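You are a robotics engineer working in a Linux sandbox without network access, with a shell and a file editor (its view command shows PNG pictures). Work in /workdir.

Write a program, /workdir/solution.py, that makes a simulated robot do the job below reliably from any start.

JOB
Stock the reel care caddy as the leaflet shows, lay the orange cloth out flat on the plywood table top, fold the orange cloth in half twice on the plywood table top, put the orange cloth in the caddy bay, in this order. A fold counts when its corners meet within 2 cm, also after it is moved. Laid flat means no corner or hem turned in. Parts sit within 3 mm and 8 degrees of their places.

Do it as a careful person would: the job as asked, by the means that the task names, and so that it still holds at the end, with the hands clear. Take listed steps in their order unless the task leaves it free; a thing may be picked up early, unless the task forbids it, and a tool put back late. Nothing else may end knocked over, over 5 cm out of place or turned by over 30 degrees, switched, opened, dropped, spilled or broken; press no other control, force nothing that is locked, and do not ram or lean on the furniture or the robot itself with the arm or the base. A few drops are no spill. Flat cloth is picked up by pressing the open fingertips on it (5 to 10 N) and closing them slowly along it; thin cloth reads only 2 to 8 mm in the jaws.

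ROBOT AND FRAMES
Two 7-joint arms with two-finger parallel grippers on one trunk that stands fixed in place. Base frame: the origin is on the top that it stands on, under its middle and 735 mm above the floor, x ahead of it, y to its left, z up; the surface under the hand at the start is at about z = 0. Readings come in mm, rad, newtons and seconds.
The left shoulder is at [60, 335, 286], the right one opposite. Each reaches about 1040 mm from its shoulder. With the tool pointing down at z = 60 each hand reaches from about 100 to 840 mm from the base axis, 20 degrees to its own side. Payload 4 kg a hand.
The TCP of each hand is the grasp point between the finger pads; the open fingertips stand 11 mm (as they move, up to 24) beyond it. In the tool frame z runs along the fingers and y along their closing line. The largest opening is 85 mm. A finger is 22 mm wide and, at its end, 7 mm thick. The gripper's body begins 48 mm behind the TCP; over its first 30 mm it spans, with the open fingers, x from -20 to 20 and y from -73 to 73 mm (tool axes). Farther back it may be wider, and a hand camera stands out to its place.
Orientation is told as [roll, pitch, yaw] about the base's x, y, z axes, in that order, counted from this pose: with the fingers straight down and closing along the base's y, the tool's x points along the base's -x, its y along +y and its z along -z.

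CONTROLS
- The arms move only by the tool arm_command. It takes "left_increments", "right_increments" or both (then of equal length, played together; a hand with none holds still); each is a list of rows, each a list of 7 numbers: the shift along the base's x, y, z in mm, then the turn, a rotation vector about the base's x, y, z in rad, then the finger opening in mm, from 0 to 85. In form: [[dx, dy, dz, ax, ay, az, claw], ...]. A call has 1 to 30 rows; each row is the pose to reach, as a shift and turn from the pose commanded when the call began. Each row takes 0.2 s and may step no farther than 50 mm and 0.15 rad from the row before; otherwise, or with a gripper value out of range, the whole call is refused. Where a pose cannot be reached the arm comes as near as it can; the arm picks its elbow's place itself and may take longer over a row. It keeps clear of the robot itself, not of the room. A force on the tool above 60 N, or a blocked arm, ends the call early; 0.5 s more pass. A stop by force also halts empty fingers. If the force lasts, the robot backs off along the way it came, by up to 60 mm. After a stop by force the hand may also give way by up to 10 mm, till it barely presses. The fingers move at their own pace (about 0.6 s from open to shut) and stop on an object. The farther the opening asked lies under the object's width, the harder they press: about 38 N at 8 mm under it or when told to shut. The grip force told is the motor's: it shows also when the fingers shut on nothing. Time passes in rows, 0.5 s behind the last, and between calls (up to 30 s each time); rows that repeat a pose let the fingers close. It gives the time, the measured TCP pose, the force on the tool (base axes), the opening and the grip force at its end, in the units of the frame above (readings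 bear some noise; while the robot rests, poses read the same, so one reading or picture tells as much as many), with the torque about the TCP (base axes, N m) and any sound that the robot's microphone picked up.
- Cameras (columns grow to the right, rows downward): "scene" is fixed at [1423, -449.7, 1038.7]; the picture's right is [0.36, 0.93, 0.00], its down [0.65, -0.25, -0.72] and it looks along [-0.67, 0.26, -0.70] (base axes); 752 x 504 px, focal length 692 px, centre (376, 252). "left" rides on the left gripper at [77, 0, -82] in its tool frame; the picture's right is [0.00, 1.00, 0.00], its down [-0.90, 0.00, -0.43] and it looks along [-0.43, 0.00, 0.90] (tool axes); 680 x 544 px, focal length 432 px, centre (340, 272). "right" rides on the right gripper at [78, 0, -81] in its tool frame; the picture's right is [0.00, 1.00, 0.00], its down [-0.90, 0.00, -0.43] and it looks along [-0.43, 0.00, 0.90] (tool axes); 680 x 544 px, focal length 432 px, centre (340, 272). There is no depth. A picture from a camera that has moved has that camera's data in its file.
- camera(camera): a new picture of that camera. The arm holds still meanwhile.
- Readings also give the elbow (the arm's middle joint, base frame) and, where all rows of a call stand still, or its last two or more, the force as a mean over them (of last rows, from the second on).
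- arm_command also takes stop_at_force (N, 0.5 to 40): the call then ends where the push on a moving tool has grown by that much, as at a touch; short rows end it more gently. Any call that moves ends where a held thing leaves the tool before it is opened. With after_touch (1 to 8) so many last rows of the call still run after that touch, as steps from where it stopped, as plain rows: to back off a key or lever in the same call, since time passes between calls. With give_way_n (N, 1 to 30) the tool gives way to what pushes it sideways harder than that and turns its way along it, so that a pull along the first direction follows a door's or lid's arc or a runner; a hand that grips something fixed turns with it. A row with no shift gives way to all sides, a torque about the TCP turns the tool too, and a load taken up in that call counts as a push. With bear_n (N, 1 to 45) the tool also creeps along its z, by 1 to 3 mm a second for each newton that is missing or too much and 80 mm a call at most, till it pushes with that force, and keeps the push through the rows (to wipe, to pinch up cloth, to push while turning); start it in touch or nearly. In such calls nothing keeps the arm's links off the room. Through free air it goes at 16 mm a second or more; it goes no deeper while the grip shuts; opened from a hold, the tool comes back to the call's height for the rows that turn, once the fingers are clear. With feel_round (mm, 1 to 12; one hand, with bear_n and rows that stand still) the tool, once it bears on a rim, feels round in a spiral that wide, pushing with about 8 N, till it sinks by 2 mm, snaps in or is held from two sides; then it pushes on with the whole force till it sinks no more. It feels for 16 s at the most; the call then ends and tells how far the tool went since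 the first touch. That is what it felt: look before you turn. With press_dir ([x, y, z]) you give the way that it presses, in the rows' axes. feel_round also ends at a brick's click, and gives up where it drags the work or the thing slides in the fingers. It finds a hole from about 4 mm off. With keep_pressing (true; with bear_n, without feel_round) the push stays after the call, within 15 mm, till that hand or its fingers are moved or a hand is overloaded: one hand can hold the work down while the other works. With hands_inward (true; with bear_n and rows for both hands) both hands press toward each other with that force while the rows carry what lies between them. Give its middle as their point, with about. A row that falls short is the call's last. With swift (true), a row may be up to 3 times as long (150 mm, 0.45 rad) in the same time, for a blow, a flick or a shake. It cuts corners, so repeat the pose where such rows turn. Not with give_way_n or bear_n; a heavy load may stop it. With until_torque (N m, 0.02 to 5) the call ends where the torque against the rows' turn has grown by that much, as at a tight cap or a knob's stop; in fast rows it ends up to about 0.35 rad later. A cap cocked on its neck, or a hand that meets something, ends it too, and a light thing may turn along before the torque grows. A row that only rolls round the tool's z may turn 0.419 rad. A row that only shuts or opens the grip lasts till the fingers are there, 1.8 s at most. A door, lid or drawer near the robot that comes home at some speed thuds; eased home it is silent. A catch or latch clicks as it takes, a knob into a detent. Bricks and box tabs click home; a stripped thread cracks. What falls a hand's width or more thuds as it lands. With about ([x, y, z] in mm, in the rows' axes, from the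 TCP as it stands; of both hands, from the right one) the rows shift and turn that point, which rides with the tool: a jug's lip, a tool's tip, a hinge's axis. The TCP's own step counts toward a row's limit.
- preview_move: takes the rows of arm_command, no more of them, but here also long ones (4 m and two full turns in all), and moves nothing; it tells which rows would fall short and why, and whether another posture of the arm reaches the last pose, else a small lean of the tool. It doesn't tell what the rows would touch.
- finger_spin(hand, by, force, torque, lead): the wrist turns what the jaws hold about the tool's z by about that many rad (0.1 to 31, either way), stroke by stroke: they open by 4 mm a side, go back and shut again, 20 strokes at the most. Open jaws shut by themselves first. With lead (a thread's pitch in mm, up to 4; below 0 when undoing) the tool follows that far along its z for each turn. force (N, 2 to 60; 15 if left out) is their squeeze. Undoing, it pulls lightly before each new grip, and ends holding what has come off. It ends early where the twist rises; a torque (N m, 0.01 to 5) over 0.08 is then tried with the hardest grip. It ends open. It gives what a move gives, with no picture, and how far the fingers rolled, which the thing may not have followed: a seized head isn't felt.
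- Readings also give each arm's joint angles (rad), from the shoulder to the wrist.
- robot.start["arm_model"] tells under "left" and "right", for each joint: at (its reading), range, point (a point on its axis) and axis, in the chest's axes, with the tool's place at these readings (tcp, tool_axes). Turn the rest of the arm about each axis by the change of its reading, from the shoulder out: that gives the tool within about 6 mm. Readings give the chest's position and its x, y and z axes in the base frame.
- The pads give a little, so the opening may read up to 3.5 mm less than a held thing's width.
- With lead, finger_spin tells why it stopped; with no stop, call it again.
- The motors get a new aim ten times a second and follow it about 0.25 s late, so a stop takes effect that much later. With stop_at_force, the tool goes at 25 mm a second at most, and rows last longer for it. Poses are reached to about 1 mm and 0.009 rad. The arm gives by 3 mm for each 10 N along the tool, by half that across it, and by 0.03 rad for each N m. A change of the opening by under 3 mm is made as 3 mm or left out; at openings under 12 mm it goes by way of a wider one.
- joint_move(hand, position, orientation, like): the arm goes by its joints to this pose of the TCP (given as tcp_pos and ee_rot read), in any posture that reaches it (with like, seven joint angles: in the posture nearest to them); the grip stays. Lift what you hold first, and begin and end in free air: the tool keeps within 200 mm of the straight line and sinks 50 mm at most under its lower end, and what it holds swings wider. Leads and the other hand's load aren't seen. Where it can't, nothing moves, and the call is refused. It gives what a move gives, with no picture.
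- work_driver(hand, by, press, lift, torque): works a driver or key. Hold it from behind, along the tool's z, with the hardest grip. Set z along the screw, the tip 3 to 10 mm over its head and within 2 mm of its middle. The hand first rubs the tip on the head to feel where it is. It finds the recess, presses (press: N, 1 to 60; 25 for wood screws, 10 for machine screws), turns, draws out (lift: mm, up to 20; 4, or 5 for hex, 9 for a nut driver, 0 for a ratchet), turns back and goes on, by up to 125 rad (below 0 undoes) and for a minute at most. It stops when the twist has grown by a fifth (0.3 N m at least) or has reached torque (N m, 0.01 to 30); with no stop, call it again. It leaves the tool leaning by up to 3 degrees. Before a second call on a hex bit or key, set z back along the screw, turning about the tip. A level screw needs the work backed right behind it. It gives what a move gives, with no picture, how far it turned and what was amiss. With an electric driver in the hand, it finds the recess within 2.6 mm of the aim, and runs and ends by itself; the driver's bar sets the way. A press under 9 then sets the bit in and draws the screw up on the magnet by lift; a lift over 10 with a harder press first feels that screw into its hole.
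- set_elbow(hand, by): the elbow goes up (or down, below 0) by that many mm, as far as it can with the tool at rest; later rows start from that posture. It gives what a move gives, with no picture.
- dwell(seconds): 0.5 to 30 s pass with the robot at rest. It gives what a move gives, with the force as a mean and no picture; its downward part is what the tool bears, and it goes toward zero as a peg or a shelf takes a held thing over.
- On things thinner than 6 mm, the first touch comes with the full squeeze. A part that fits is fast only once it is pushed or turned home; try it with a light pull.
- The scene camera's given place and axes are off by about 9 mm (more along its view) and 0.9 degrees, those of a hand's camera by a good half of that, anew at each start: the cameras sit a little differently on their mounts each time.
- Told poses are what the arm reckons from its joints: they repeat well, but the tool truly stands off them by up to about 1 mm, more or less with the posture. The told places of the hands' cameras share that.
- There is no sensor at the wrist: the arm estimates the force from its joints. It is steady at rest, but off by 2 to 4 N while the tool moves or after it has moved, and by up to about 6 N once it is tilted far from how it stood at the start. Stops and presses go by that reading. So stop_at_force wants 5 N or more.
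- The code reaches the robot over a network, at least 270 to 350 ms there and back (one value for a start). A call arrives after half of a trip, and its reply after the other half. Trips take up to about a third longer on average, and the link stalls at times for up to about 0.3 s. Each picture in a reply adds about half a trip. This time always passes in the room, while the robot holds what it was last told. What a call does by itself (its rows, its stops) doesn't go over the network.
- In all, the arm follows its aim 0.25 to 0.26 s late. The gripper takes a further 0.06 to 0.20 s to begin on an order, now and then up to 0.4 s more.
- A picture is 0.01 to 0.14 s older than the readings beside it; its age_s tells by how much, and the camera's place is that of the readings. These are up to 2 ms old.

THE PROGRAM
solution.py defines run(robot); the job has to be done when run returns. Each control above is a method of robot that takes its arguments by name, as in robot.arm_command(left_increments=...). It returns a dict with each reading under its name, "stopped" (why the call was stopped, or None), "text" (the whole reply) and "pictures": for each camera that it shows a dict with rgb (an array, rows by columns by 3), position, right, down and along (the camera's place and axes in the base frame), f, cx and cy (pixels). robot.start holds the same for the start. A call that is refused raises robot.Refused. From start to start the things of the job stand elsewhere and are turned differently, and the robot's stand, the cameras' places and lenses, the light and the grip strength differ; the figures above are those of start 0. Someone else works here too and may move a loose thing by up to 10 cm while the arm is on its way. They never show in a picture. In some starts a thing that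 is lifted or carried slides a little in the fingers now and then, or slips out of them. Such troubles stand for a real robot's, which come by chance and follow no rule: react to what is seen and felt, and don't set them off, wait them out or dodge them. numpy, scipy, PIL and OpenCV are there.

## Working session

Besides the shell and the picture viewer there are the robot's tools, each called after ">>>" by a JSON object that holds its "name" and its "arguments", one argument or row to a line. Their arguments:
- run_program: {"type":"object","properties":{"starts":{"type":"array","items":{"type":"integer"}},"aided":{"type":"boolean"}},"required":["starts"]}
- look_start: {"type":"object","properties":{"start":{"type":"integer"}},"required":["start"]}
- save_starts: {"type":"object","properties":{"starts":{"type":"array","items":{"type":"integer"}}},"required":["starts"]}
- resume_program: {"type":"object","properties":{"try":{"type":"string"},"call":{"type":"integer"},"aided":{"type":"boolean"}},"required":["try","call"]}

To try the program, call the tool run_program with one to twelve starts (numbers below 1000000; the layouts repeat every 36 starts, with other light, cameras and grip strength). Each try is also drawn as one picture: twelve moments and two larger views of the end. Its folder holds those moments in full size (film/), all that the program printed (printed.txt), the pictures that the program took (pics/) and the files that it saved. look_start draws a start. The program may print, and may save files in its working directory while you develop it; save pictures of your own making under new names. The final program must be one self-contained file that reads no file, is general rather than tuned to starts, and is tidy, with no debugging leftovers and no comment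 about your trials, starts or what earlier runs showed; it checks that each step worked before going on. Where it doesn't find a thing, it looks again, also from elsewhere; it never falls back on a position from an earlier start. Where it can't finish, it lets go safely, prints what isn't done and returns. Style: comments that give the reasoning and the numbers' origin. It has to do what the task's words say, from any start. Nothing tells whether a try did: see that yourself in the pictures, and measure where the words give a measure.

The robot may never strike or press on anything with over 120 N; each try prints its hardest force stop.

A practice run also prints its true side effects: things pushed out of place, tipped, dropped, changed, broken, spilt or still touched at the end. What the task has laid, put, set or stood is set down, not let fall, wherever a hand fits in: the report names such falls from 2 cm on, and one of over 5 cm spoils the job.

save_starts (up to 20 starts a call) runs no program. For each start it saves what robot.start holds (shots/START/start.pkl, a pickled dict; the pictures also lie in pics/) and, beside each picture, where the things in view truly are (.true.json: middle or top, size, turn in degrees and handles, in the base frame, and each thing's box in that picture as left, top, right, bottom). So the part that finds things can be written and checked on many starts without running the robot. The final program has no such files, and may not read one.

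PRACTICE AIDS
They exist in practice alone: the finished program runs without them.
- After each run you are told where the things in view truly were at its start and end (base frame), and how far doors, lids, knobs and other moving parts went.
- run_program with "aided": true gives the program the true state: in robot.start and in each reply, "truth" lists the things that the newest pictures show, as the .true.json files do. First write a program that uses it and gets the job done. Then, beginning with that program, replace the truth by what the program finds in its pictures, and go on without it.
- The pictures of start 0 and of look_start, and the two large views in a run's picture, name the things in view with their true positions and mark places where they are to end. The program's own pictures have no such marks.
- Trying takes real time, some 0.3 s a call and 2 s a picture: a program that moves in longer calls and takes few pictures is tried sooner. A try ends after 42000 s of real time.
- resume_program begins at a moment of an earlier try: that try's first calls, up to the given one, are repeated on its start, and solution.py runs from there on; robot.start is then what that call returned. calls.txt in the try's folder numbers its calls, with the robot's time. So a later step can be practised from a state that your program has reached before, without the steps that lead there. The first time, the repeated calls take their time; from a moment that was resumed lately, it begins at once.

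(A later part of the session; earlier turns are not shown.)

```bash
cd /workdir && cat src/75_plan.py src/80_cloth.py
```

```text
# ------------------------------------------------------------- planning with the cloth

# One way to hang the cloth and lay it down: the opening of the pinches and the span between
# them, what hangs under the fingertips, the size in which it comes to lie, and how far it is
# dragged to pull it straight. A pinch takes half its opening up into the jaws. Two layers only
# buckle together over the widest opening; with less, the lower one slips.
Drape = namedtuple("Drape", "opening span hang length width drag")
SPREAD = Drape(40.0, 200.0, 295.0, SIDE, SIDE, 60.0)
FIRST_FOLD = Drape(40.0, 266.0, 138.0, SIDE / 2, SIDE, 80.0)
SECOND_FOLD = Drape(WIDE, 108.0, 120.0, SIDE / 2, SIDE / 2, 80.0)
CARRY = Drape(WIDE, 0.0, 100.0, SIDE / 2, SIDE / 2, 70.0)

# Where the held line comes to rest: its middle, its heading, and the way the cloth trails.
Lane = namedtuple("Lane", "middle heading trail")
Spot = namedtuple("Spot", "cost point closing")


def fingertip(pose):
    """The spot that the shut fingers pinch: of leaning ones it is toward their lower edge."""
    x, _, z = axes_of(pose).T
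    return pose[:3] + 24 * z - 8 * np.clip(x[2] / 0.15, -1, 1) * x


def tips_at(point, facing, lean, opening=0.0):
    pose = pose_at(point, facing, lean, opening)
    return changed(pose, by=point - fingertip(pose))


def touching(point, facing, lean, opening):
    """The pose whose fingertips just touch one layer of cloth there."""
    pose = tips_at(at(point, 0), facing, lean, opening)
    return changed(pose, z=1 + tip_drop(pose))


def workable(bench, poses, margin=8):
    return (all(can_take(hand, pose) and bench.clearance(hand, pose) > margin
                for hand, pose in poses.items()) and (len(poses) < 2 or gap_between(poses) > 6))


def cheapest(options, count=None):
    return sorted(options, key=lambda option: option[0])[:count]


def pinch_poses(bench, hand, spots, opening):
    """(cost, pose) of pinches there. Both fingertips must touch, so they lean only sideways."""
    options = []
    for (cost, point, closing), side in itertools.product(spots, (-1, 1)):
        facing = closing + side * np.pi / 2
        twist = abs(wrap(facing - heading(outward(hand, point))))
        if twist < 2 and dist(point[:2], SHOULDER[hand][:2]) < 940:
            for lean in np.radians(np.arange(-42, 43, 7)):
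                pose = touching(point, facing, toward(facing) * lean, opening)
                if workable(bench, {hand: pose}, 4):
                    options.append((cost + 3 * lean ** 2 + 0.03 * twist ** 2, pose))
    return cheapest(options)


def pinch_pairs(bench, ends, opening):
    """(cost, poses by hand), cheapest first, for a hand at one of the spots of each end."""
    pairs = []
    for order in (ends, ends[::-1]):
        left, right = (pinch_poses(bench, *job, opening)[:16] for job in zip(HANDS, order))
        pairs += [(a[0] + b[0], dict(zip(HANDS, (a[1], b[1])))) for a in left for b in right]
    return (pair for pair in cheapest(pairs) if gap_between(pair[1]) > 12)


def corner_spots(outline, corner, partner, offset):
    """Pinches that far from the tip along its hem, with both fingertips on the cloth."""
    hem = max((turn(side * np.pi / 4) @ corner.inward for side in (-1, 1)),
              key=lambda hem: hem @ (partner - corner.point))
    wanted = corner.point + hem * offset
    points, spots = grid(wanted, (45, 45), 3, 0).reshape(-1, 3), []
    for turned in np.radians(np.arange(-90, 90, 22.5)):
        closing = heading(hem) + turned
        pads = np.array([toward(closing) * s * (SPREAD.opening / 2 + 5)
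                         + toward(closing + np.pi / 2) * t for s in (-1, 0, 1) for t in (-10, 10)])
        good = points[(outline.inside(points[:, None] + pads) > 2).all(1)]
        if len(good):
            away = np.linalg.norm(good - wanted, axis=1)
            # A ridge along the hem would leave the hem creased under; one across it doesn't.
            spots.append(Spot(away.min() / 30 + 0.9 * abs(turned), good[away.argmin()], closing))
    return spots


def fold_pinches(bench, quad, drape, count=1):
    """Pinch pairs at both ends of a line that halves the longer sides, closing across it."""
    pairs = []
    for k in (0, 1):
        a, b, c, d = np.roll(quad, k, 0)
        if dist(a, b) > 0.75 * dist(b, c):
            ends = (a + b) / 2, (c + d) / 2
            inset = unit(ends[1] - ends[0]) * (drape.width - drape.span) / 2
            spots = [[Spot(0, point, heading(inset) + np.pi / 2)]
                     for point in (ends[0] + inset, ends[1] - inset)]
            pairs += itertools.islice(pinch_pairs(bench, spots, drape.opening), count)
    return cheapest(pairs)


def carry_pinches(bench, quad, trail):
    """(cost, poses) to take the folded cloth by its last fold, one finger behind it on the table."""
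    a, b = sorted(quad, key=lambda corner: corner @ trail)[:2]
    across = np.cross(unit(b - a), UP)
    across *= np.sign(across @ trail)
    spot = Spot(0, (a + b) / 2 + across * (CARRY.opening / 2 - 8), heading(across))
    return cheapest((cost, {hand: pose}) for hand in HANDS
                    for cost, pose in pinch_poses(bench, hand, [spot], CARRY.opening))


def laid_quad(lane, drape):
    return np.array([lane.middle + toward(lane.heading) * a * drape.width / 2
                     + lane.trail * (drape.hang - b * drape.length)
                     for a, b in ((-1, 1), (1, 1), (1, 0), (-1, 0))])


def laying(lane, drape):
    """Where the pinches' middle passes: down a slope, so the hem trails from its first touch."""
    hang, drag = drape.hang, drape.drag
    return [lane.middle + lane.trail * back + UP * up for back, up in
            ((hang + drag + 20, hang + 28), (hang + drag / 2 - 10, hang - 22), (drag / 2 + 25, 40),
             (15, 18), (0, 14))]


class Hold:
    """The hands on the cloth as one rigid frame: it turns as a whole, so nothing is twisted."""

    def __init__(self, poses):
        self.hands = list(poses)
        tips = np.array([fingertip(pose) for pose in poses.values()])
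        self.middle, self.span = at(tips.mean(0), 0), dist(tips[0, :2], tips[-1, :2])
        self.heading = heading(tips[-1] - tips[0]) if self.span else poses[self.hands[0]][3]
        self.facings = [pose[3] - self.heading for pose in poses.values()]
        # Hands that are close together keep leaning apart; any other lean is only for reach.
        self.leans = [pose[4:6] @ toward(self.heading)[:2] * (0 < self.span < 170)
                      for pose in poses.values()]

    def poses(self, middle, angle):
        """The hands' poses with the pinches' middle there and their line at that heading."""
        poses = {}
        for hand, side, facing, apart in zip(self.hands, (-0.5, 0.5), self.facings, self.leans):
            point = middle + toward(angle) * side * self.span
            for extra in np.arange(0, 1.4, 0.05):
                pose = tips_at(point, angle + facing,
                               toward(angle) * apart + outward(hand, point) * extra)
                if dist(pose[:3] - WRIST_BACK * axes_of(pose)[:, 2], SHOULDER[hand]) <= LONGEST:
                    break
            poses[hand] = pose
        return poses

    def way_to(self, bench, lane, drape):
        """The (middle, heading) places from the pinches up, over and down the lane; or None."""
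        down = laying(lane, drape)
        # With one hand it may turn either way round; two hands never change sides.
        last = self.heading + wrap(lane.heading - self.heading)
        over = [(self.middle + at(down[0] - self.middle, 0) * t, self.heading + (last - self.heading) * t)
                for t in np.linspace(0, 1, 7)]

        def brushes(places):
            return bench.over_tall_things(np.array([p + toward(angle) * drape.width * t for p, angle in places
                                                    for t in np.linspace(-0.5, 0.5, 7)]))

        z = down[0][2] + TALLEST * brushes(over[1:])
        way = ([(at(self.middle, up), self.heading) for up in (40, z / 2)]
               + [(at(p, z), angle) for p, angle in over] + [(p, last) for p in down])
        if brushes(way[-5:-3]) or not all(workable(bench, self.poses(*way[k])) for k in (-1, -5, -4, 5, 2)):
            return None
        return way


class Lanes:
    """The places where cloth can be laid in one way, best first. then(lane) is the cost of
    taking it up from there for the next step."""

    def __init__(self, bench, drape, then):
        self.bench, self.drape, self.then = bench, drape, functools.cache(lambda k: then(self.all[k][1]))
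        middles = bench.cells[::4, ::4].reshape(-1, 3)
        middles, self.all = middles[bench.cloth_room(middles) > 25], []
        # From the left hand's pinch to the right hand's is the base's -y, give or take 105 degrees.
        for angle, side in itertools.product(np.radians(np.arange(-195, 16, 15)), (-1, 1)):
            trail = np.cross(UP, toward(angle)) * side
            quad = laid_quad(Lane(0, angle, trail), drape)
            border = np.concatenate([np.linspace(a, b, 6) for a, b in zip(quad, np.roll(quad, 1, 0))])
            room = bench.cloth_room(middles[:, None] + border).min(1)
            cost = np.maximum(50 - room, 0) / 25 + 100 * (room < 15)
            for hand, end in zip(HANDS, (-0.5, 0.5)):
                # With the fingers plumb an arm reaches 720 mm; in the air it may lean for more.
                for back, easy in ((0, 700), (drape.hang + drape.drag, 820)):
                    point = middles + toward(angle) * end * drape.span + trail * back
                    reach = np.linalg.norm((point - SHOULDER[hand])[:, :2], axis=1)
                    cost += (np.maximum(np.maximum(reach - easy, 380 - reach), 0) / 130) ** 2
                cost += (np.linalg.norm((middles + quad.mean(0) - SHOULDER[hand])[:, :2], axis=1) / 800) ** 4
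            self.all += [(cost[k], Lane(middles[k], angle, trail)) for k in np.argsort(cost)[:8] if cost[k] < 15]
        self.all = cheapest(self.all)

    def best(self, hold, extra=lambda lane: 0):
        """(cost, lane, way) of the best one that these hands can follow; extra is a further cost."""
        best = np.inf, None, None
        for cost, k in cheapest((cost + 0.25 * abs(wrap(lane.heading - hold.heading)) + extra(lane), k)
                                for k, (cost, lane) in enumerate(self.all)):
            if cost > best[0] - 0.3:
                break
            way = hold.way_to(self.bench, self.all[k][1], self.drape)
            if way and cost + self.then(k) < best[0]:
                best = cost + self.then(k), self.all[k][1], way
        return best


def least_cost(options):
    return options[0][0] if options else 6.0


# ------------------------------------------------------------------ handling the cloth

V = dict(offset=45, flip=0, wipe=True, first=40.0, carry_wipe=False)


class Folding:
    """Spreads the cloth, folds it twice and lays it in the bay."""

    def __init__(self, rig, bench):
        self.rig, self.bench = rig, bench
        self.spot, self.lane = None, None    # where the cloth was last seen or laid
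        self.chance = np.random.default_rng(0)
        self.lanes = {
            SPREAD: Lanes(bench, SPREAD, lambda lane: least_cost(
                fold_pinches(bench, laid_quad(lane, SPREAD), FIRST_FOLD))),
            FIRST_FOLD: Lanes(bench, FIRST_FOLD, lambda lane: least_cost(
                fold_pinches(bench, laid_quad(lane, FIRST_FOLD), SECOND_FOLD))),
            SECOND_FOLD: Lanes(bench, SECOND_FOLD, lambda lane: least_cost(
                carry_pinches(bench, laid_quad(lane, SECOND_FOLD), lane.trail)))}

    def alone(self, hand, goal):
        """One hand goes to the goal, the other out of its way."""
        return travel_both(self.rig, self.bench, {hand: goal, other(hand): parking(other(hand))})

    def look_at(self, spot, height):
        hand = nearer_hand(spot)
        for height in range(height, 601, 40):
            pose = overlook(hand, spot, height)
            if pose is not None and self.bench.clearance(hand, pose) > 15 and self.alone(hand, pose):
                return see_cloth(self.rig.look(hand), self.bench, hand, spot)
        return None

    def look(self, height=520):
        """Look down on the cloth till a picture shows all of it; search the table if need be."""
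        spots = [to_base(self.bench.frame(), (u, v, 0)) for u, v in
                 ((380, 0), (380, -250), (380, 250), (0, -250), (-380, 0))]
        spots = [self.spot] * (self.spot is not None) + spots
        for _ in range(9):
            outline = self.look_at(spots.pop(0), height) if spots else None
            if outline is not None:
                self.spot = outline.centre
                if outline.whole:
                    return outline
                spots.insert(0, outline.centre)
            height = 600
        raise Trouble("the cloth wasn't found")

    def holding(self, hand):
        return self.rig.opening[hand] == 0 and self.rig.width(hand) > 1.1

    def bear(self, changes, force, steps):
        """Press the fingertips on the table while each hand goes to its (opening, shift)."""
        ways = {}
        for hand, (opening, shift) in changes.items():
            here = self.rig.pose(hand)
            ways[hand] = [here] * 7    # the push takes over a second to build up
            for share in np.minimum(np.arange(1, steps + 3) / steps, 1):
                pose = changed(here, opening=here[6] + (opening - here[6]) * share, by=shift * share)
                ways[hand].append(changed(pose, by=UP * (tip_drop(pose) - tip_drop(here))))
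        self.rig.move(ways, bear_n=force, press_dir=[0, 0, -1])

    def sideways(self, poses, share):
        """For each hand that share of its opening, along its jaws and toward the other hand."""
        middle = np.mean([pose[:3] for pose in poses.values()], 0)
        jaws = {hand: at(axes_of(pose)[:, 1], 0) for hand, pose in poses.items()}
        return {hand: jaws[hand] * (jaws[hand] @ unit(at(middle - pose[:3], 0))) * share
                for hand, pose in poses.items()}

    def pinch(self, poses):
        """Press the open fingertips on the cloth and close them slowly; gives the hold or None."""
        rig = self.rig
        hover = {hand: reaching(hand, changed(pose, by=70 * UP)) for hand, pose in poses.items()}
        if not travel_both(rig, self.bench, {hand: hover.get(hand, parking(hand)) for hand in HANDS}):
            return None
        for up, step in ((22, 45), (5, 8)):
            rig.move({hand: [changed(pose, by=up * UP)] for hand, pose in poses.items()}, step)
        # The cloth between two hands can't stretch: the inner fingertips stay where they are.
        opening = max(pose[6] for pose in poses.values())
        shifts = self.sideways(poses, opening / 2)
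        self.bear({hand: (0, shifts[hand]) for hand in poses}, 8, int(opening / 8))
        hold = Hold({hand: rig.pose(hand) for hand in poses})
        rig.move({hand: [changed(rig.pose(hand), by=12 * UP)] for hand in poses})
        if all(map(self.holding, poses)):
            return hold
        self.smooth_out(poses, opening)
        return None

    def withdraw(self, hands, opening, away=np.zeros(3)):
        rig = self.rig
        rig.move({hand: [changed(rig.pose(hand), opening=opening)] * 2
                  + [reaching(hand, changed(rig.pose(hand), opening=opening, by=by))
                     for by in (away + 15 * UP, away + 100 * UP)] for hand in hands}, 25)

    def smooth_out(self, hands, opening):
        """Undo the pinches: the fingertips press on the cloth as they open, and pull it flat."""
        rig = self.rig
        rig.move({hand: [changed(rig.pose(hand), z=tip_drop(rig.pose(hand)) + 4)] for hand in hands}, 8)
        shifts = self.sideways({hand: rig.pose(hand) for hand in hands}, -opening / 2)
        self.bear({hand: (opening, shifts[hand]) for hand in hands}, 5, 6)
        self.withdraw(hands, opening)

    def carry(self, hold, places, step=22.0, **options):
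        """Move the hold through these (middle, heading) places."""
        stations = [hold.poses(*place) for place in places]
        for _ in range(3):   # a hand that loses the cloth stops the call
            if not self.rig.move({hand: [poses[hand] for poses in stations] for hand in hold.hands},
                                 step, **options) or options:
                break
            here = self.rig.pose(hold.hands[0])
            nearest = np.argmin([dist(poses[hold.hands[0]][:3], here[:3]) for poses in stations])
            stations = stations[min(nearest + 1, len(stations) - 1):]
        hold.middle, hold.heading = places[-1]

    def stretch(self, hold):
        """Move the hands apart till the cloth between them is taut."""
        rig, along, widest = self.rig, toward(hold.heading), 1.3 * SIDE
        left, right = hold.hands
        for _ in range(8):
            hold.span = widest
            self.carry(hold, [(hold.middle, hold.heading)], stop_at_force=6)
            hold.span = dist(*(fingertip(rig.pose(hand)) for hand in hold.hands))
            pull = (rig.force(left) - rig.force(right)) @ along / 2
            if pull > 2.5 or hold.span > widest - 5 or not all(map(self.holding, hold.hands)):
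                break
        hold.span -= 4 + 2 * max(pull, 0)   # the arms give by about 1 mm a newton each
        print("NOTE stretch", round(hold.span), round(pull, 1))

    def lay(self, hold, way, lane, drape):
        """Follow the way that Hold.way_to gave, or its end; its last five places are the lane."""
        self.carry(hold, way[:-4])
        self.rig.wait(0.5)   # till it hangs still
        self.carry(hold, way[-4:], step=18)
        self.spot, self.lane = laid_quad(lane, drape).mean(0), lane

    def spread_plans(self, outline, flip):
        """Ways to hang the cloth from two tips, best first: neighbouring true corners are best.
        flip is the merit of laying it with its other face up."""
        pairs = []
        for a, b in itertools.combinations(outline.corners(), 2):
            apart = dist(a.point, b.point) / SIDE
            merit = a.score + b.score + min(apart, 1) - 8 * max(apart - 1.03, 0)
            pairs += [(self.chance.normal(0, 0.05) - merit, a, b)] * (apart > 0.45)
        plans = []
        for flaw, a, b in cheapest(pairs):
            if plans and flaw + 0.15 > least_cost(cheapest(plans)):
                break
            # A pinch close to a true corner would leave it creased.
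            offset = V["offset"] if dist(a.point, b.point) > 0.85 * SIDE else 25
            ends = [corner_spots(outline, a, b.point, offset), corner_spots(outline, b, a.point, offset)]
            for cost, poses in itertools.islice(pinch_pairs(self.bench, ends, SPREAD.opening), 2):
                hold = Hold(poses)
                across = toward(hold.heading + np.pi / 2)
                body = np.clip((outline.centre - hold.middle) @ across / 80, -1, 1)
                hold.span, hold.leans = max(hold.span, 220), [0, 0]

                def turns_over(lane):
                    return -body * (lane.trail @ toward(lane.heading + np.pi / 2))

                extra, lane, way = self.lanes[SPREAD].best(
                    hold, lambda lane: abs(flip) - flip * turns_over(lane))
                if lane:
                    plans.append((flaw + 0.1 * (cost + 0.5 * extra), poses, lane, way, turns_over(lane)))
        return cheapest(plans)

    def spread(self, outline, flip):
        plans = self.spread_plans(outline, flip)
        if not plans:
            return self.drag(outline)
        _, poses, lane, way, turned_over = plans[0]
        print("NOTE spread", round(_, 2), [(fingertip(q)[:2].round(), round(np.degrees(wrap(q[3] - Hold(poses).heading - np.pi / 2, np.pi)))) for q in poses.values()], lane, "over %.1f" % turned_over)
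        hold = self.pinch(poses)
        if hold is None:
            return
        easiest = min(range(2, len(way) - 4), key=lambda k: max(
            dist(way[k][0], shoulder) for shoulder in SHOULDER.values()))
        self.carry(hold, way[:easiest + 1])
        if all(map(self.holding, HANDS)):
            self.stretch(hold)
        hold.leans = [0, 0]
        self.lay(hold, way[easiest:], lane, SPREAD)
        if turned_over > 0.3:
            self.withdraw(HANDS, 16, -30 * lane.trail)   # brushes the held hem forward
        else:
            self.smooth_out(HANDS, SPREAD.opening + 8)

    def drag(self, outline):
        """With one hand, hang the cloth from a tip and lay it where both arms reach it."""
        options = [(cost - 3 * corner.score, hand, pose) for corner in outline.corners() for hand in HANDS
                   for cost, pose in pinch_poses(self.bench, hand, corner_spots(
                       outline, corner, outline.centre, 15), SPREAD.opening)[:2]]
        for _, hand, pose in cheapest(options, 8):
            _, lane, way = self.lanes[SPREAD].best(Hold({hand: pose}))
            if lane:
                print("NOTE drag", hand, pose, lane)
                hold = self.pinch({hand: pose})
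                if hold:
                    self.lay(hold, way, lane, SPREAD)
                    self.withdraw([hand], SPREAD.opening)
                return
        raise Trouble("the cloth lies where no hand can pinch it")

    def sweep(self, point, lack):
        """Brush what is turned over there outward with the shut fingertips, and press it flat."""
        rig, out, options = self.rig, unit(lack), []
        ends = [point - lack * 2 - out * 30, point - out * 9]
        for hand, turned, far, tilt in itertools.product(HANDS, (0, -1, 1), np.arange(0, 1, 0.1), (0, 0.3)):
            lean = outward(hand, point) * far + out * tilt
            poses = [touching(p, heading(outward(hand, point)) + turned, lean, 0) for p in ends]
            if all(workable(self.bench, {hand: changed(pose, by=UP * up)}, 2)
                   for pose in poses for up in (0, 40)):
                options.append((far + tilt + 0.1 * abs(turned), hand, poses))
        for _, hand, (first, last) in cheapest(options, 1):
            if self.alone(hand, changed(first, by=40 * UP)):
                rig.go(hand, changed(first, by=6 * UP), changed(last, by=4 * UP), step=12)
                self.bear({hand: (0, out * 4)}, 5, 1)
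                rig.go(hand, changed(rig.pose(hand), by=40 * UP))

    def tidy(self, outline):
        """Turn out the corners and hems of cloth that is nearly flat; gives its outline once it
        lies flat, else None."""
        front, doubtful = -self.lane.trail if self.lane else UP, None
        # A crease springs back to 55 degrees when ironed, which leaves a corner 8 mm short.
        for allowed in (7, 12, 12):
            square = outline.square(front)
            if square is None:
                return None
            faults = [(point, outline.lack_at(point)) for a, b in zip(square, np.roll(square, 1, 0))
                      for point in np.linspace(a, b, 5)[1:-1]]
            faults = [fault for fault in faults if np.linalg.norm(fault[1]) > 12]
            # Seen aslant a raised corner seems to lie flat, so look at each from straight above.
            for corner in square:
                if doubtful is None or any(dist(corner, point) < 100 for point, _ in doubtful):
                    lack = (self.look_at(corner, 220) or outline).lack_at(corner)
                    print("NOTE corner", corner[:2].round(), "lack %.0f overview %.0f" % (np.linalg.norm(lack), np.linalg.norm(outline.lack_at(corner))))
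                    faults += [(corner, lack)] * int(np.linalg.norm(lack) > allowed)
            if not faults:
                return outline
            if doubtful and (allowed == 12 and sum(np.linalg.norm(lack) for _, lack in faults)
                             > sum(np.linalg.norm(lack) for _, lack in doubtful) - 8):
                return None
            for fault in faults:
                print("NOTE sweep", fault[0][:2].round(), fault[1][:2].round())
                self.sweep(*fault)
            outline, doubtful = self.look(), faults
        return None

    def fold(self, outline, drape):
        """Lift the cloth by the line that halves it, so that it hangs double, and lay it down."""
        plans = []
        for cost, poses in fold_pinches(self.bench, outline.quad(), drape, 3):
            extra, lane, way = self.lanes[drape].best(Hold(poses))
            plans += [(cost + extra, poses, lane, way)] * bool(lane)
        for cost, poses, lane, way in cheapest(plans, 1):
            print("NOTE fold", round(cost, 2), [q.round(2).tolist() for q in poses.values()], lane)
            if drape == FIRST_FOLD and V["first"] != drape.opening:
                poses = {h: touching(fingertip(q), q[3], q[4:6], V["first"]) for h, q in poses.items()}
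            hold = self.pinch(poses)
            if hold:
                self.lay(hold, way, lane, drape)
                self.withdraw(HANDS, drape.opening / 2, -12 * lane.trail)
                return True
        return False
```

```bash
cd /workdir && cat src/50_bench.py src/70_outline.py src/90_run.py
```

```text
# --------------------------------------------------------------------------- the bench

# The hand as balls in the tool frame (x, y, z, radius): knuckles, body, camera, wrist.
HAND_BALLS = np.array([[0, 0, -8, 16], [0, 38, -50, 28], [0, -38, -50, 28], [-12, 0, -100, 45],
                       [75, 0, -97, 32], [55, 22, -152, 35], [55, -22, -152, 35],
                       [0, 0, -160, 48], [0, 0, -230, 52], [0, 0, -310, 66]], float)
UPPER_ARM, FOREARM = 421.0, 314.0
LEAFLET_HEIGHT, LEAFLET_SLOPE = 265.0, np.radians(60)
TALLEST = 95.0          # top of the tallest container in the caddy
WALLS = np.array([at(-CADDY_HALF, 0), at(CADDY_HALF, RACK_Z)])
RACK = np.array([[HOLE_U[0] - 20, HOLE_V - 20, 0], [HOLE_U[-1] + 8, HOLE_V + 20, TALLEST]])
CELL = 5.0


def forearm_of(hand, wrist):
    """From the wrist to the elbow, with the elbow up."""
    span, along = min(dist(wrist, SHOULDER[hand]), LONGEST), unit(wrist - SHOULDER[hand])
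    back = (span ** 2 + FOREARM ** 2 - UPPER_ARM ** 2) / (2 * span)
    return unit(UP - along * along[2]) * np.sqrt(max(FOREARM ** 2 - back ** 2, 0)) - along * back


def can_take(hand, pose):
    """Whether the pose is in reach, with the last two joints well off their stops."""
    fingers = axes_of(pose)[:, 2]
    wrist = pose[:3] - WRIST_BACK * fingers
    return bool(SHORTEST <= dist(wrist, SHOULDER[hand]) <= LONGEST + 1
                and np.hypot(*(wrist - SHOULDER[hand])[:2]) > 160
                and unit(forearm_of(hand, wrist)) @ fingers < 0.25     # a bend under 105 degrees
                and abs(wrap(pose[3] - heading(outward(hand, pose)))) < 2.0)


def arm_balls(hand, pose):
    """Centres and radii of balls that enclose the hand and the forearm."""
    centres = pose[:3] + HAND_BALLS[:, :3] @ axes_of(pose).T
    forearm = centres[-1] + np.outer([0.3, 0.6, 0.9], forearm_of(hand, centres[-1]))
    return np.vstack([centres, forearm]), np.append(HAND_BALLS[:, 3], [55.0] * 3)


def gap_between(poses):
    """The least distance between the two arms at these poses."""
    (a, ra), (b, rb) = (arm_balls(hand, poses[hand]) for hand in HANDS)
    return (np.linalg.norm(a[:, None] - b, axis=2) - ra[:, None] - rb).min()


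def outside_box(points, low, high):
    return np.linalg.norm(np.maximum(np.maximum(low - points, points - high), 0), axis=-1)


class Bench:
    """What the pictures have shown of the table: caddy, leaflet and the free top."""

    def __init__(self):
        self.caddy = {}       # by hand: each arm's reckoning is about 1 mm off the other's
        self.white = {}       # by hand: the labels' colour in that camera
        self.cells = grid((500, -100), (750, 850), CELL, 0)
        self.top = np.zeros(self.cells.shape[:2], bool)
        self.room = None      # distance of each cell from the border of the free top
        self.leaflet = None   # its two ends in u and its foot in v

    def frame(self):
        return np.mean(list(self.caddy.values()), 0)

    def add_view(self, hand, view):
        """Plywood and cloth are warmer than the labels; the floor and the leaflet are not."""
        pixels = view.project(self.cells)
        tones = cv2.GaussianBlur(view.sample(view.tones(self.white[hand]), pixels), (0, 0), 1)
        warm = (tones[..., 0] + tones[..., 1] > 0.13) & (tones[..., 2] > -1.3) & view.sees(pixels)
        warm = cv2.morphologyEx(warm.astype(np.uint8), cv2.MORPH_OPEN, np.ones((5, 5), np.uint8))
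        labels = cv2.connectedComponents(warm, connectivity=4)[1]
        self.top |= (labels == np.bincount(labels[warm > 0], minlength=1).argmax()) & (warm > 0)
        local = from_base(self.frame(), self.cells)[..., :2]
        caddy = (np.abs(local) < CADDY_HALF).all(-1)
        free = binary_fill_holes(self.top | caddy) & ~caddy
        self.room = CELL * (distance_transform_edt(free) - distance_transform_edt(~free))
        # The leaflet is what covers the top behind the rack; its ends are sought from outside.
        def first_covered(u, v):
            line = np.column_stack(np.broadcast_arrays(u, v, 0))
            return line[(self.room_at(to_base(self.frame(), line)) < 0).argmax()]

        foot = min(first_covered(u, np.arange(150, 400, CELL))[1] for u in (-80, -40, 0, 40))
        ends = [first_covered(side * np.arange(400, 0, -CELL), foot + 60)[0] for side in (-1, 1)]
        self.leaflet = (*ends, foot - 15)   # it may stand a little askew

    def shift_caddy(self, hand, pose):
        change = pose - self.caddy[hand]
        self.caddy = {hand: old + change for hand, old in self.caddy.items()}

    def check_caddy(self, hand, view):
        """Correct the caddy's pose by a few mm from a close view; False if it isn't there."""
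        share, pose, _ = fit_rack(view, self.caddy[hand])
        if share > 0.1:
            self.shift_caddy(hand, pose)
        return share > 0.1

    def follow_caddy(self, hand, view):
        """Find the caddy anew in a view from above: it stands loose, and someone may move it."""
        for half, spread in ((180, 0.05), (300, 0.6)):
            share, pose, _ = refind_rack(view, self.caddy[hand], half, spread)
            if share > 0.4:
                self.shift_caddy(hand, pose)
                return True
        return False

    def room_at(self, points):
        """How far these points lie inside the free top; below zero outside it."""
        index = (np.asarray(points)[..., 1::-1] - self.cells[0, 0, 1::-1]) / CELL
        room = map_coordinates(self.room, index.reshape(-1, 2).T, order=1, mode="nearest")
        return room.reshape(index.shape[:-1])

    def cloth_room(self, points):
        """The same for the cloth, which also keeps off the robot's feet."""
        feet = [np.linalg.norm((points - foot)[..., :2], axis=-1) for foot in SHOULDER.values()]
        return np.minimum.reduce([self.room_at(points), points[..., 0] - 120, *np.subtract(feet, 130)])

    def over_tall_things(self, points):
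        """Whether cloth that hangs at these points would brush the rack or the leaflet."""
        local = from_base(self.frame(), points) * [1, 1, 0]
        first, last, foot = self.leaflet
        return min(outside_box(local, *box).min()
                   for box in (RACK, ([first, foot, 0], [last, foot + 250, 0]))) < 10

    def clearance(self, hand, pose, tallest_in_bay=0.0):
        """How far the arm keeps off the caddy, what stands in it and the leaflet."""
        centres, radii = arm_balls(hand, pose)
        local = from_base(self.frame(), centres)
        u, v, z = local.T
        first, last, foot = self.leaflet or (-400, 400, CADDY_HALF[1])
        face = (foot - v) * np.sin(LEAFLET_SLOPE) + z * np.cos(LEAFLET_SLOPE)
        aside = np.maximum(first - u, u - last)
        front = np.maximum(face, z - LEAFLET_HEIGHT)
        leaflet = np.where((aside > 0) & (front > 0), np.hypot(aside, front),
                           np.maximum(aside, front))
        walls = outside_box(local, WALLS[0], at(WALLS[1], max(RACK_Z, tallest_in_bay)))
        return (np.minimum.reduce([leaflet, walls, outside_box(local, *RACK)]) - radii).min()


def route(bench, hand, start, goal, lowest):
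    """Up, across and down to the goal, crossing no lower than lowest and clear of the bench."""
    for z in np.arange(lowest, 451, 30):
        ends = [reaching(hand, changed(pose, z=max(pose[2], z))) for pose in (start, goal)]
        ends[0][3] = ends[1][3] + wrap(ends[0][3] - ends[1][3])
        if all(bench.clearance(hand, pose, TALLEST) > 15 for pose in np.linspace(*ends, 12)[1:-1]):
            break
    return [changed(ends[0], opening=start[6]), ends[1], goal]


def travel(rig, bench, hand, goal, lowest=130.0):
    return rig.go(hand, *route(bench, hand, rig.pose(hand), goal, lowest))


def travel_both(rig, bench, goals):
    """Bring both hands to their goals: at once, in turn, or with one parked meanwhile."""
    def ways(plan):
        now = {hand: rig.pose(hand) for hand in HANDS}
        for stage in plan:
            yield {hand: unwound(hand, [now[hand], *(route(bench, hand, now[hand], stage[hand], 130)
                                                     if hand in stage else [now[hand]] * 3)])
                   for hand in HANDS}
            now.update(stage)

    def gap(plan):
        return min(gap_between({hand: way[k] + t * (way[k + 1] - way[k]) for hand, way in stage.items()})
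                   for stage in ways(plan) for k in range(3) for t in (0.2, 0.4, 0.6, 0.8))

    in_turn = [[{hand: goals[hand]} for hand in order] for order in (HANDS, HANDS[::-1])]
    plans = [[goals], *in_turn, *([{hand: parking(hand) for hand in plan[1]}, *plan] for plan in in_turn)]
    for stage in list(ways(next((plan for plan in plans if gap(plan) > 5), max(plans[1:], key=gap)))):
        rig.move({hand: way[1:] for hand, way in stage.items() if np.ptp(way, axis=0).any()})
    return all(dist(rig.pose(hand)[:3], goals[hand][:3]) < 10 for hand in HANDS)


def park(rig, bench, hand):
    if dist(rig.pose(hand)[:3], parking(hand)[:3]) > 20:
        travel(rig, bench, hand, parking(hand))


def above(hand, p, turned=0.0):
    """Fingers down over the point, the camera turned by so much from the far side."""
    return reaching(hand, pose_at(p, heading(outward(hand, p)) + turned))


def find_caddy(rig, bench, hand):
    """Look over the table, spot by spot, till the rack shows; gives the caddy's rough pose."""
    for spot in ((400, -80), (400, 200), (400, -380), (700, 150), (700, -300)):
        pose = overlook(hand, spot, 560)
        if pose is None:
            continue
        travel(rig, bench, hand, pose) if bench.caddy else rig.go(hand, pose)
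        view = rig.look(hand)
        share, caddy, edges = fit_rack(
            view, find_rack(view, spot, 450, np.radians(np.arange(0, 360, 3)))[1], True)
        if share > 0.45:
            return caddy, (view, edges)
    raise Trouble("the caddy wasn't found")


def calibrate(rig, bench, hand):
    """Find the caddy, and from views of its rack the camera's true mount.

    Turning the hand tells the mount's shift from the caddy's, moving it tells their turns apart.
    """
    caddy, overview = find_caddy(rig, bench, hand)
    sightings = [overview]
    for u, z, turned in ((70, 260, -1.2), (0, 320, 0), (-70, 240, 1.2), (-60, 300, 0.6),
                         (60, 260, -0.6), (0, 250, 0)):
        rig.go(hand, above(hand, to_base(caddy, (u, 60, z)), turned))
        rig.wait(0.5)
        view = rig.look(hand)
        share, _, edges = refind_rack(view, caddy, 180, 0.05, True)
        if share > 0.45:
            sightings.append((view, edges))
        if len(sightings) >= 4:
            pose, mount, misfits = fit_mount(sightings, caddy)
            if max(misfits) < 0.5:   # pixels
                rig.mount[hand], bench.caddy[hand] = mount, pose
                bench.white[hand] = label_white(overview[0].place(mount), pose)
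                bench.add_view(hand, overview[0])
                return
            del sightings[int(np.argmax(misfits))]
    raise Trouble(f"the {hand} camera couldn't be calibrated on the caddy")


def nearer_hand(p):
    return min(HANDS, key=lambda hand: dist(p[:2], SHOULDER[hand][:2]))


def other(hand):
    return HANDS[hand == "left"]


def survey(rig):
    """Calibrate both cameras and map the table round the caddy."""
    bench = Bench()
    rig.move({hand: [changed(rig.pose(hand), z=450)] for hand in HANDS})
    for hand in HANDS:
        rig.unwind(hand)
    for hand in HANDS:
        calibrate(rig, bench, hand)
        for u, v in itertools.product((-400, 400), (-170, 170)):
            spot = to_base(bench.caddy[hand], (u, v, 0))
            pose = overlook(hand, spot, 600)
            if spot[0] > 250 and nearer_hand(spot) == hand and pose is not None:
                travel(rig, bench, hand, pose)
                bench.add_view(hand, rig.look(hand))
        park(rig, bench, hand)
    return bench


# -------------------------------------------------------------------- seeing the cloth

SIDE = 310.0            # the cloth is a square of five checks of 62 mm

# A point of the outline: the way into the cloth there, and how much it is like a true corner.
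Corner = namedtuple("Corner", "point inward score")


def fit_line(points):
    """Middle, direction (from the first point to the last) and scatter of the points."""
    middle = points.mean(0)
    _, spread, axes = np.linalg.svd(points - middle, full_matrices=False)
    return (middle, axes[0] * np.sign(axes[0] @ (points[-1] - points[0])),
            spread[1] / np.sqrt(len(points)))


def crossing(a, b):
    """Where two level lines, each (point, direction, ...), meet."""
    return a[0] + a[1] * np.cross(b[0] - a[0], b[1])[2] / (np.cross(a[1], b[1])[2] + 1e-9)


class Outline:
    """The cloth as it lies, seen from above at one cell a millimetre."""

    def __init__(self, cells, mask, whole):
        self.origin, self.whole, self.area = cells[0, 0], whole, float(mask.sum())
        self.centre = cells[mask].mean(0)
        self.depth = distance_transform_edt(mask) - distance_transform_edt(~mask)
        border = cv2.findContours(mask.astype(np.uint8), cv2.RETR_EXTERNAL,
                                  cv2.CHAIN_APPROX_NONE)[0][0][::-1, 0]
        border = gaussian_filter1d(cells[border[:, 1], border[:, 0]], 1.5, axis=0, mode="wrap")
        length = np.cumsum(np.linalg.norm(border - np.roll(border, 1, 0), axis=1))
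        steps = np.arange(length[0], length[-1], 1.0)
        # Counterclockwise, a point each millimetre.
        self.border = np.column_stack([np.interp(steps, length, c) for c in border.T])

    def inside(self, points):
        """How far the points lie inside the outline."""
        index = (points - self.origin)[..., 1::-1]
        return map_coordinates(self.depth, index.reshape(-1, 2).T, order=1,
                               mode="nearest").reshape(index.shape[:-1])

    def corners(self):
        """The outline's tips. A true corner is sharp and square, between straight hems."""
        border, found = self.border, []
        before, after = (unit(s * (np.roll(border, -s * 22, 0) - border)) for s in (-1, 1))
        bend = np.arctan2(np.cross(before, after)[:, 2], (before * after).sum(1))
        for i in np.flatnonzero((bend > 0.45) & (bend == maximum_filter1d(bend, 45, mode="wrap"))):
            a, b = (fit_line(border.take(i + s * np.arange(5, 38), 0, mode="wrap")) for s in (-1, 1))
            misfit = [np.arcsin(a[1] @ b[1]) / 0.3, max(a[2], b[2]) / 1.5,
                      dist(crossing(a, b), border[i]) / 8]
            found.append(Corner(border[i], unit(a[1] + b[1]), 1 / (1 + np.square(misfit).sum())))
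        return found

    def quad(self):
        """The four-cornered figure that fits the outline, counterclockwise."""
        box = cv2.boxPoints(cv2.minAreaRect(self.border[:, :2].astype(np.float32)))
        quad = np.array([at(p, self.origin[2]) for p in box])
        for _ in range(2):
            lines = []
            for a, b in zip(quad, np.roll(quad, -1, 0)):
                marks = np.linspace(a, b, 50)[4:-4]
                nearest = np.linalg.norm(marks[:, None] - self.border, axis=2).argmin(1)
                lines.append(fit_line(self.border[nearest]))
            quad = np.array([crossing(lines[k - 1], lines[k]) for k in range(4)])
        return quad

    def square(self, front):
        """The corners that the cloth would have if all of it lay flat; None if it is far from
        that. If it is too short, the hem toward front is taken to be the one turned in."""
        quad = self.quad()
        quad = np.roll(quad, -np.argmax((quad + np.roll(quad, -1, 0)) @ front), 0)
        for near, far in ((0, 3), (1, 2)):
            if SIDE - 60 < dist(quad[near], quad[far]) < SIDE - 16:
                quad[near] = quad[far] + unit(quad[near] - quad[far]) * (SIDE - 4)
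        sides = np.linalg.norm(quad - np.roll(quad, -1, 0), axis=1)
        askew = abs(dist(quad[0], quad[2]) - dist(quad[1], quad[3]))
        return quad if np.abs(sides - SIDE).max() < 16 and askew < 45 else None

    def lack_at(self, point):
        """From the outline out to the point; nothing if the cloth covers it."""
        nearest = self.border[np.linalg.norm(self.border - point, axis=1).argmin()]
        return (point - nearest) * (self.inside(point) < 0)

    def lies_as(self, long, short):
        """How far the outline is from a rectangle of that size: sides, diagonals, corners."""
        quad = self.quad()
        sides = np.linalg.norm(quad - np.roll(quad, -1, 0), axis=1)
        wanted = np.roll([long, short] * 2, int(sides[::2].sum() < sides[1::2].sum()))
        return (sides - wanted, dist(quad[0], quad[2]) - dist(quad[1], quad[3]),
                -self.inside(quad))


def box_corners(low, high):
    return np.array(list(itertools.product(*zip(low, high))), float)


def see_cloth(view, bench, hand, centre):
    """The largest patch on the table that is much redder than the plywood, or None."""
    cells = grid(centre, (400, 400), 1.0, 2.0)
    pixels = view.project(cells)
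    # The caddy's wood and the red tube are as red as the cloth: leave them out.
    covered = np.zeros(view.grey.shape, np.float32)
    for box in (WALLS, RACK):
        hull = view.project(to_base(bench.caddy[hand], box_corners(box[0] - 2, box[1] + 2)))
        cv2.fillConvexPoly(covered, cv2.convexHull(hull.clip(-9999, 9999).astype(np.int32)), 1.0)
    room, seen = bench.room_at(cells), view.sees(pixels)
    usable = seen & (view.sample(covered, pixels) < 0.5) & (room > -30)
    if (usable & (room > 10)).sum() < 20000:
        return None
    red = view.sample(view.tones(bench.white[hand])[..., 0].copy(), pixels)
    # The cloth lies 0.33 over the plywood in this tone; its border is half way up.
    mask = (red > np.percentile(red[usable & (room > 10)], 25) + 0.18) & usable
    mask = cv2.morphologyEx(mask.astype(np.uint8), cv2.MORPH_OPEN, np.ones((3, 3), np.uint8))
    labels = cv2.connectedComponents(mask, connectivity=4)[1]
    mask = binary_fill_holes(labels == np.bincount(labels[(mask > 0) & (room > 0)],
                                                   minlength=2).argmax())
    if not 0.08 < mask.sum() / SIDE ** 2 < 1.5:
        return None
    rim = cv2.dilate(mask.astype(np.uint8), np.ones((5, 5), np.uint8)) > 0
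    whole = seen[rim].all() and not (rim[[0, -1]].any() or rim[:, [0, -1]].any())
    return Outline(cells, mask, whole)


def run(robot):
    rig = Rig(robot)
    bench = survey(rig)
    Stocking(rig, bench).stock()
    for hand in HANDS:
        park(rig, bench, hand)
```

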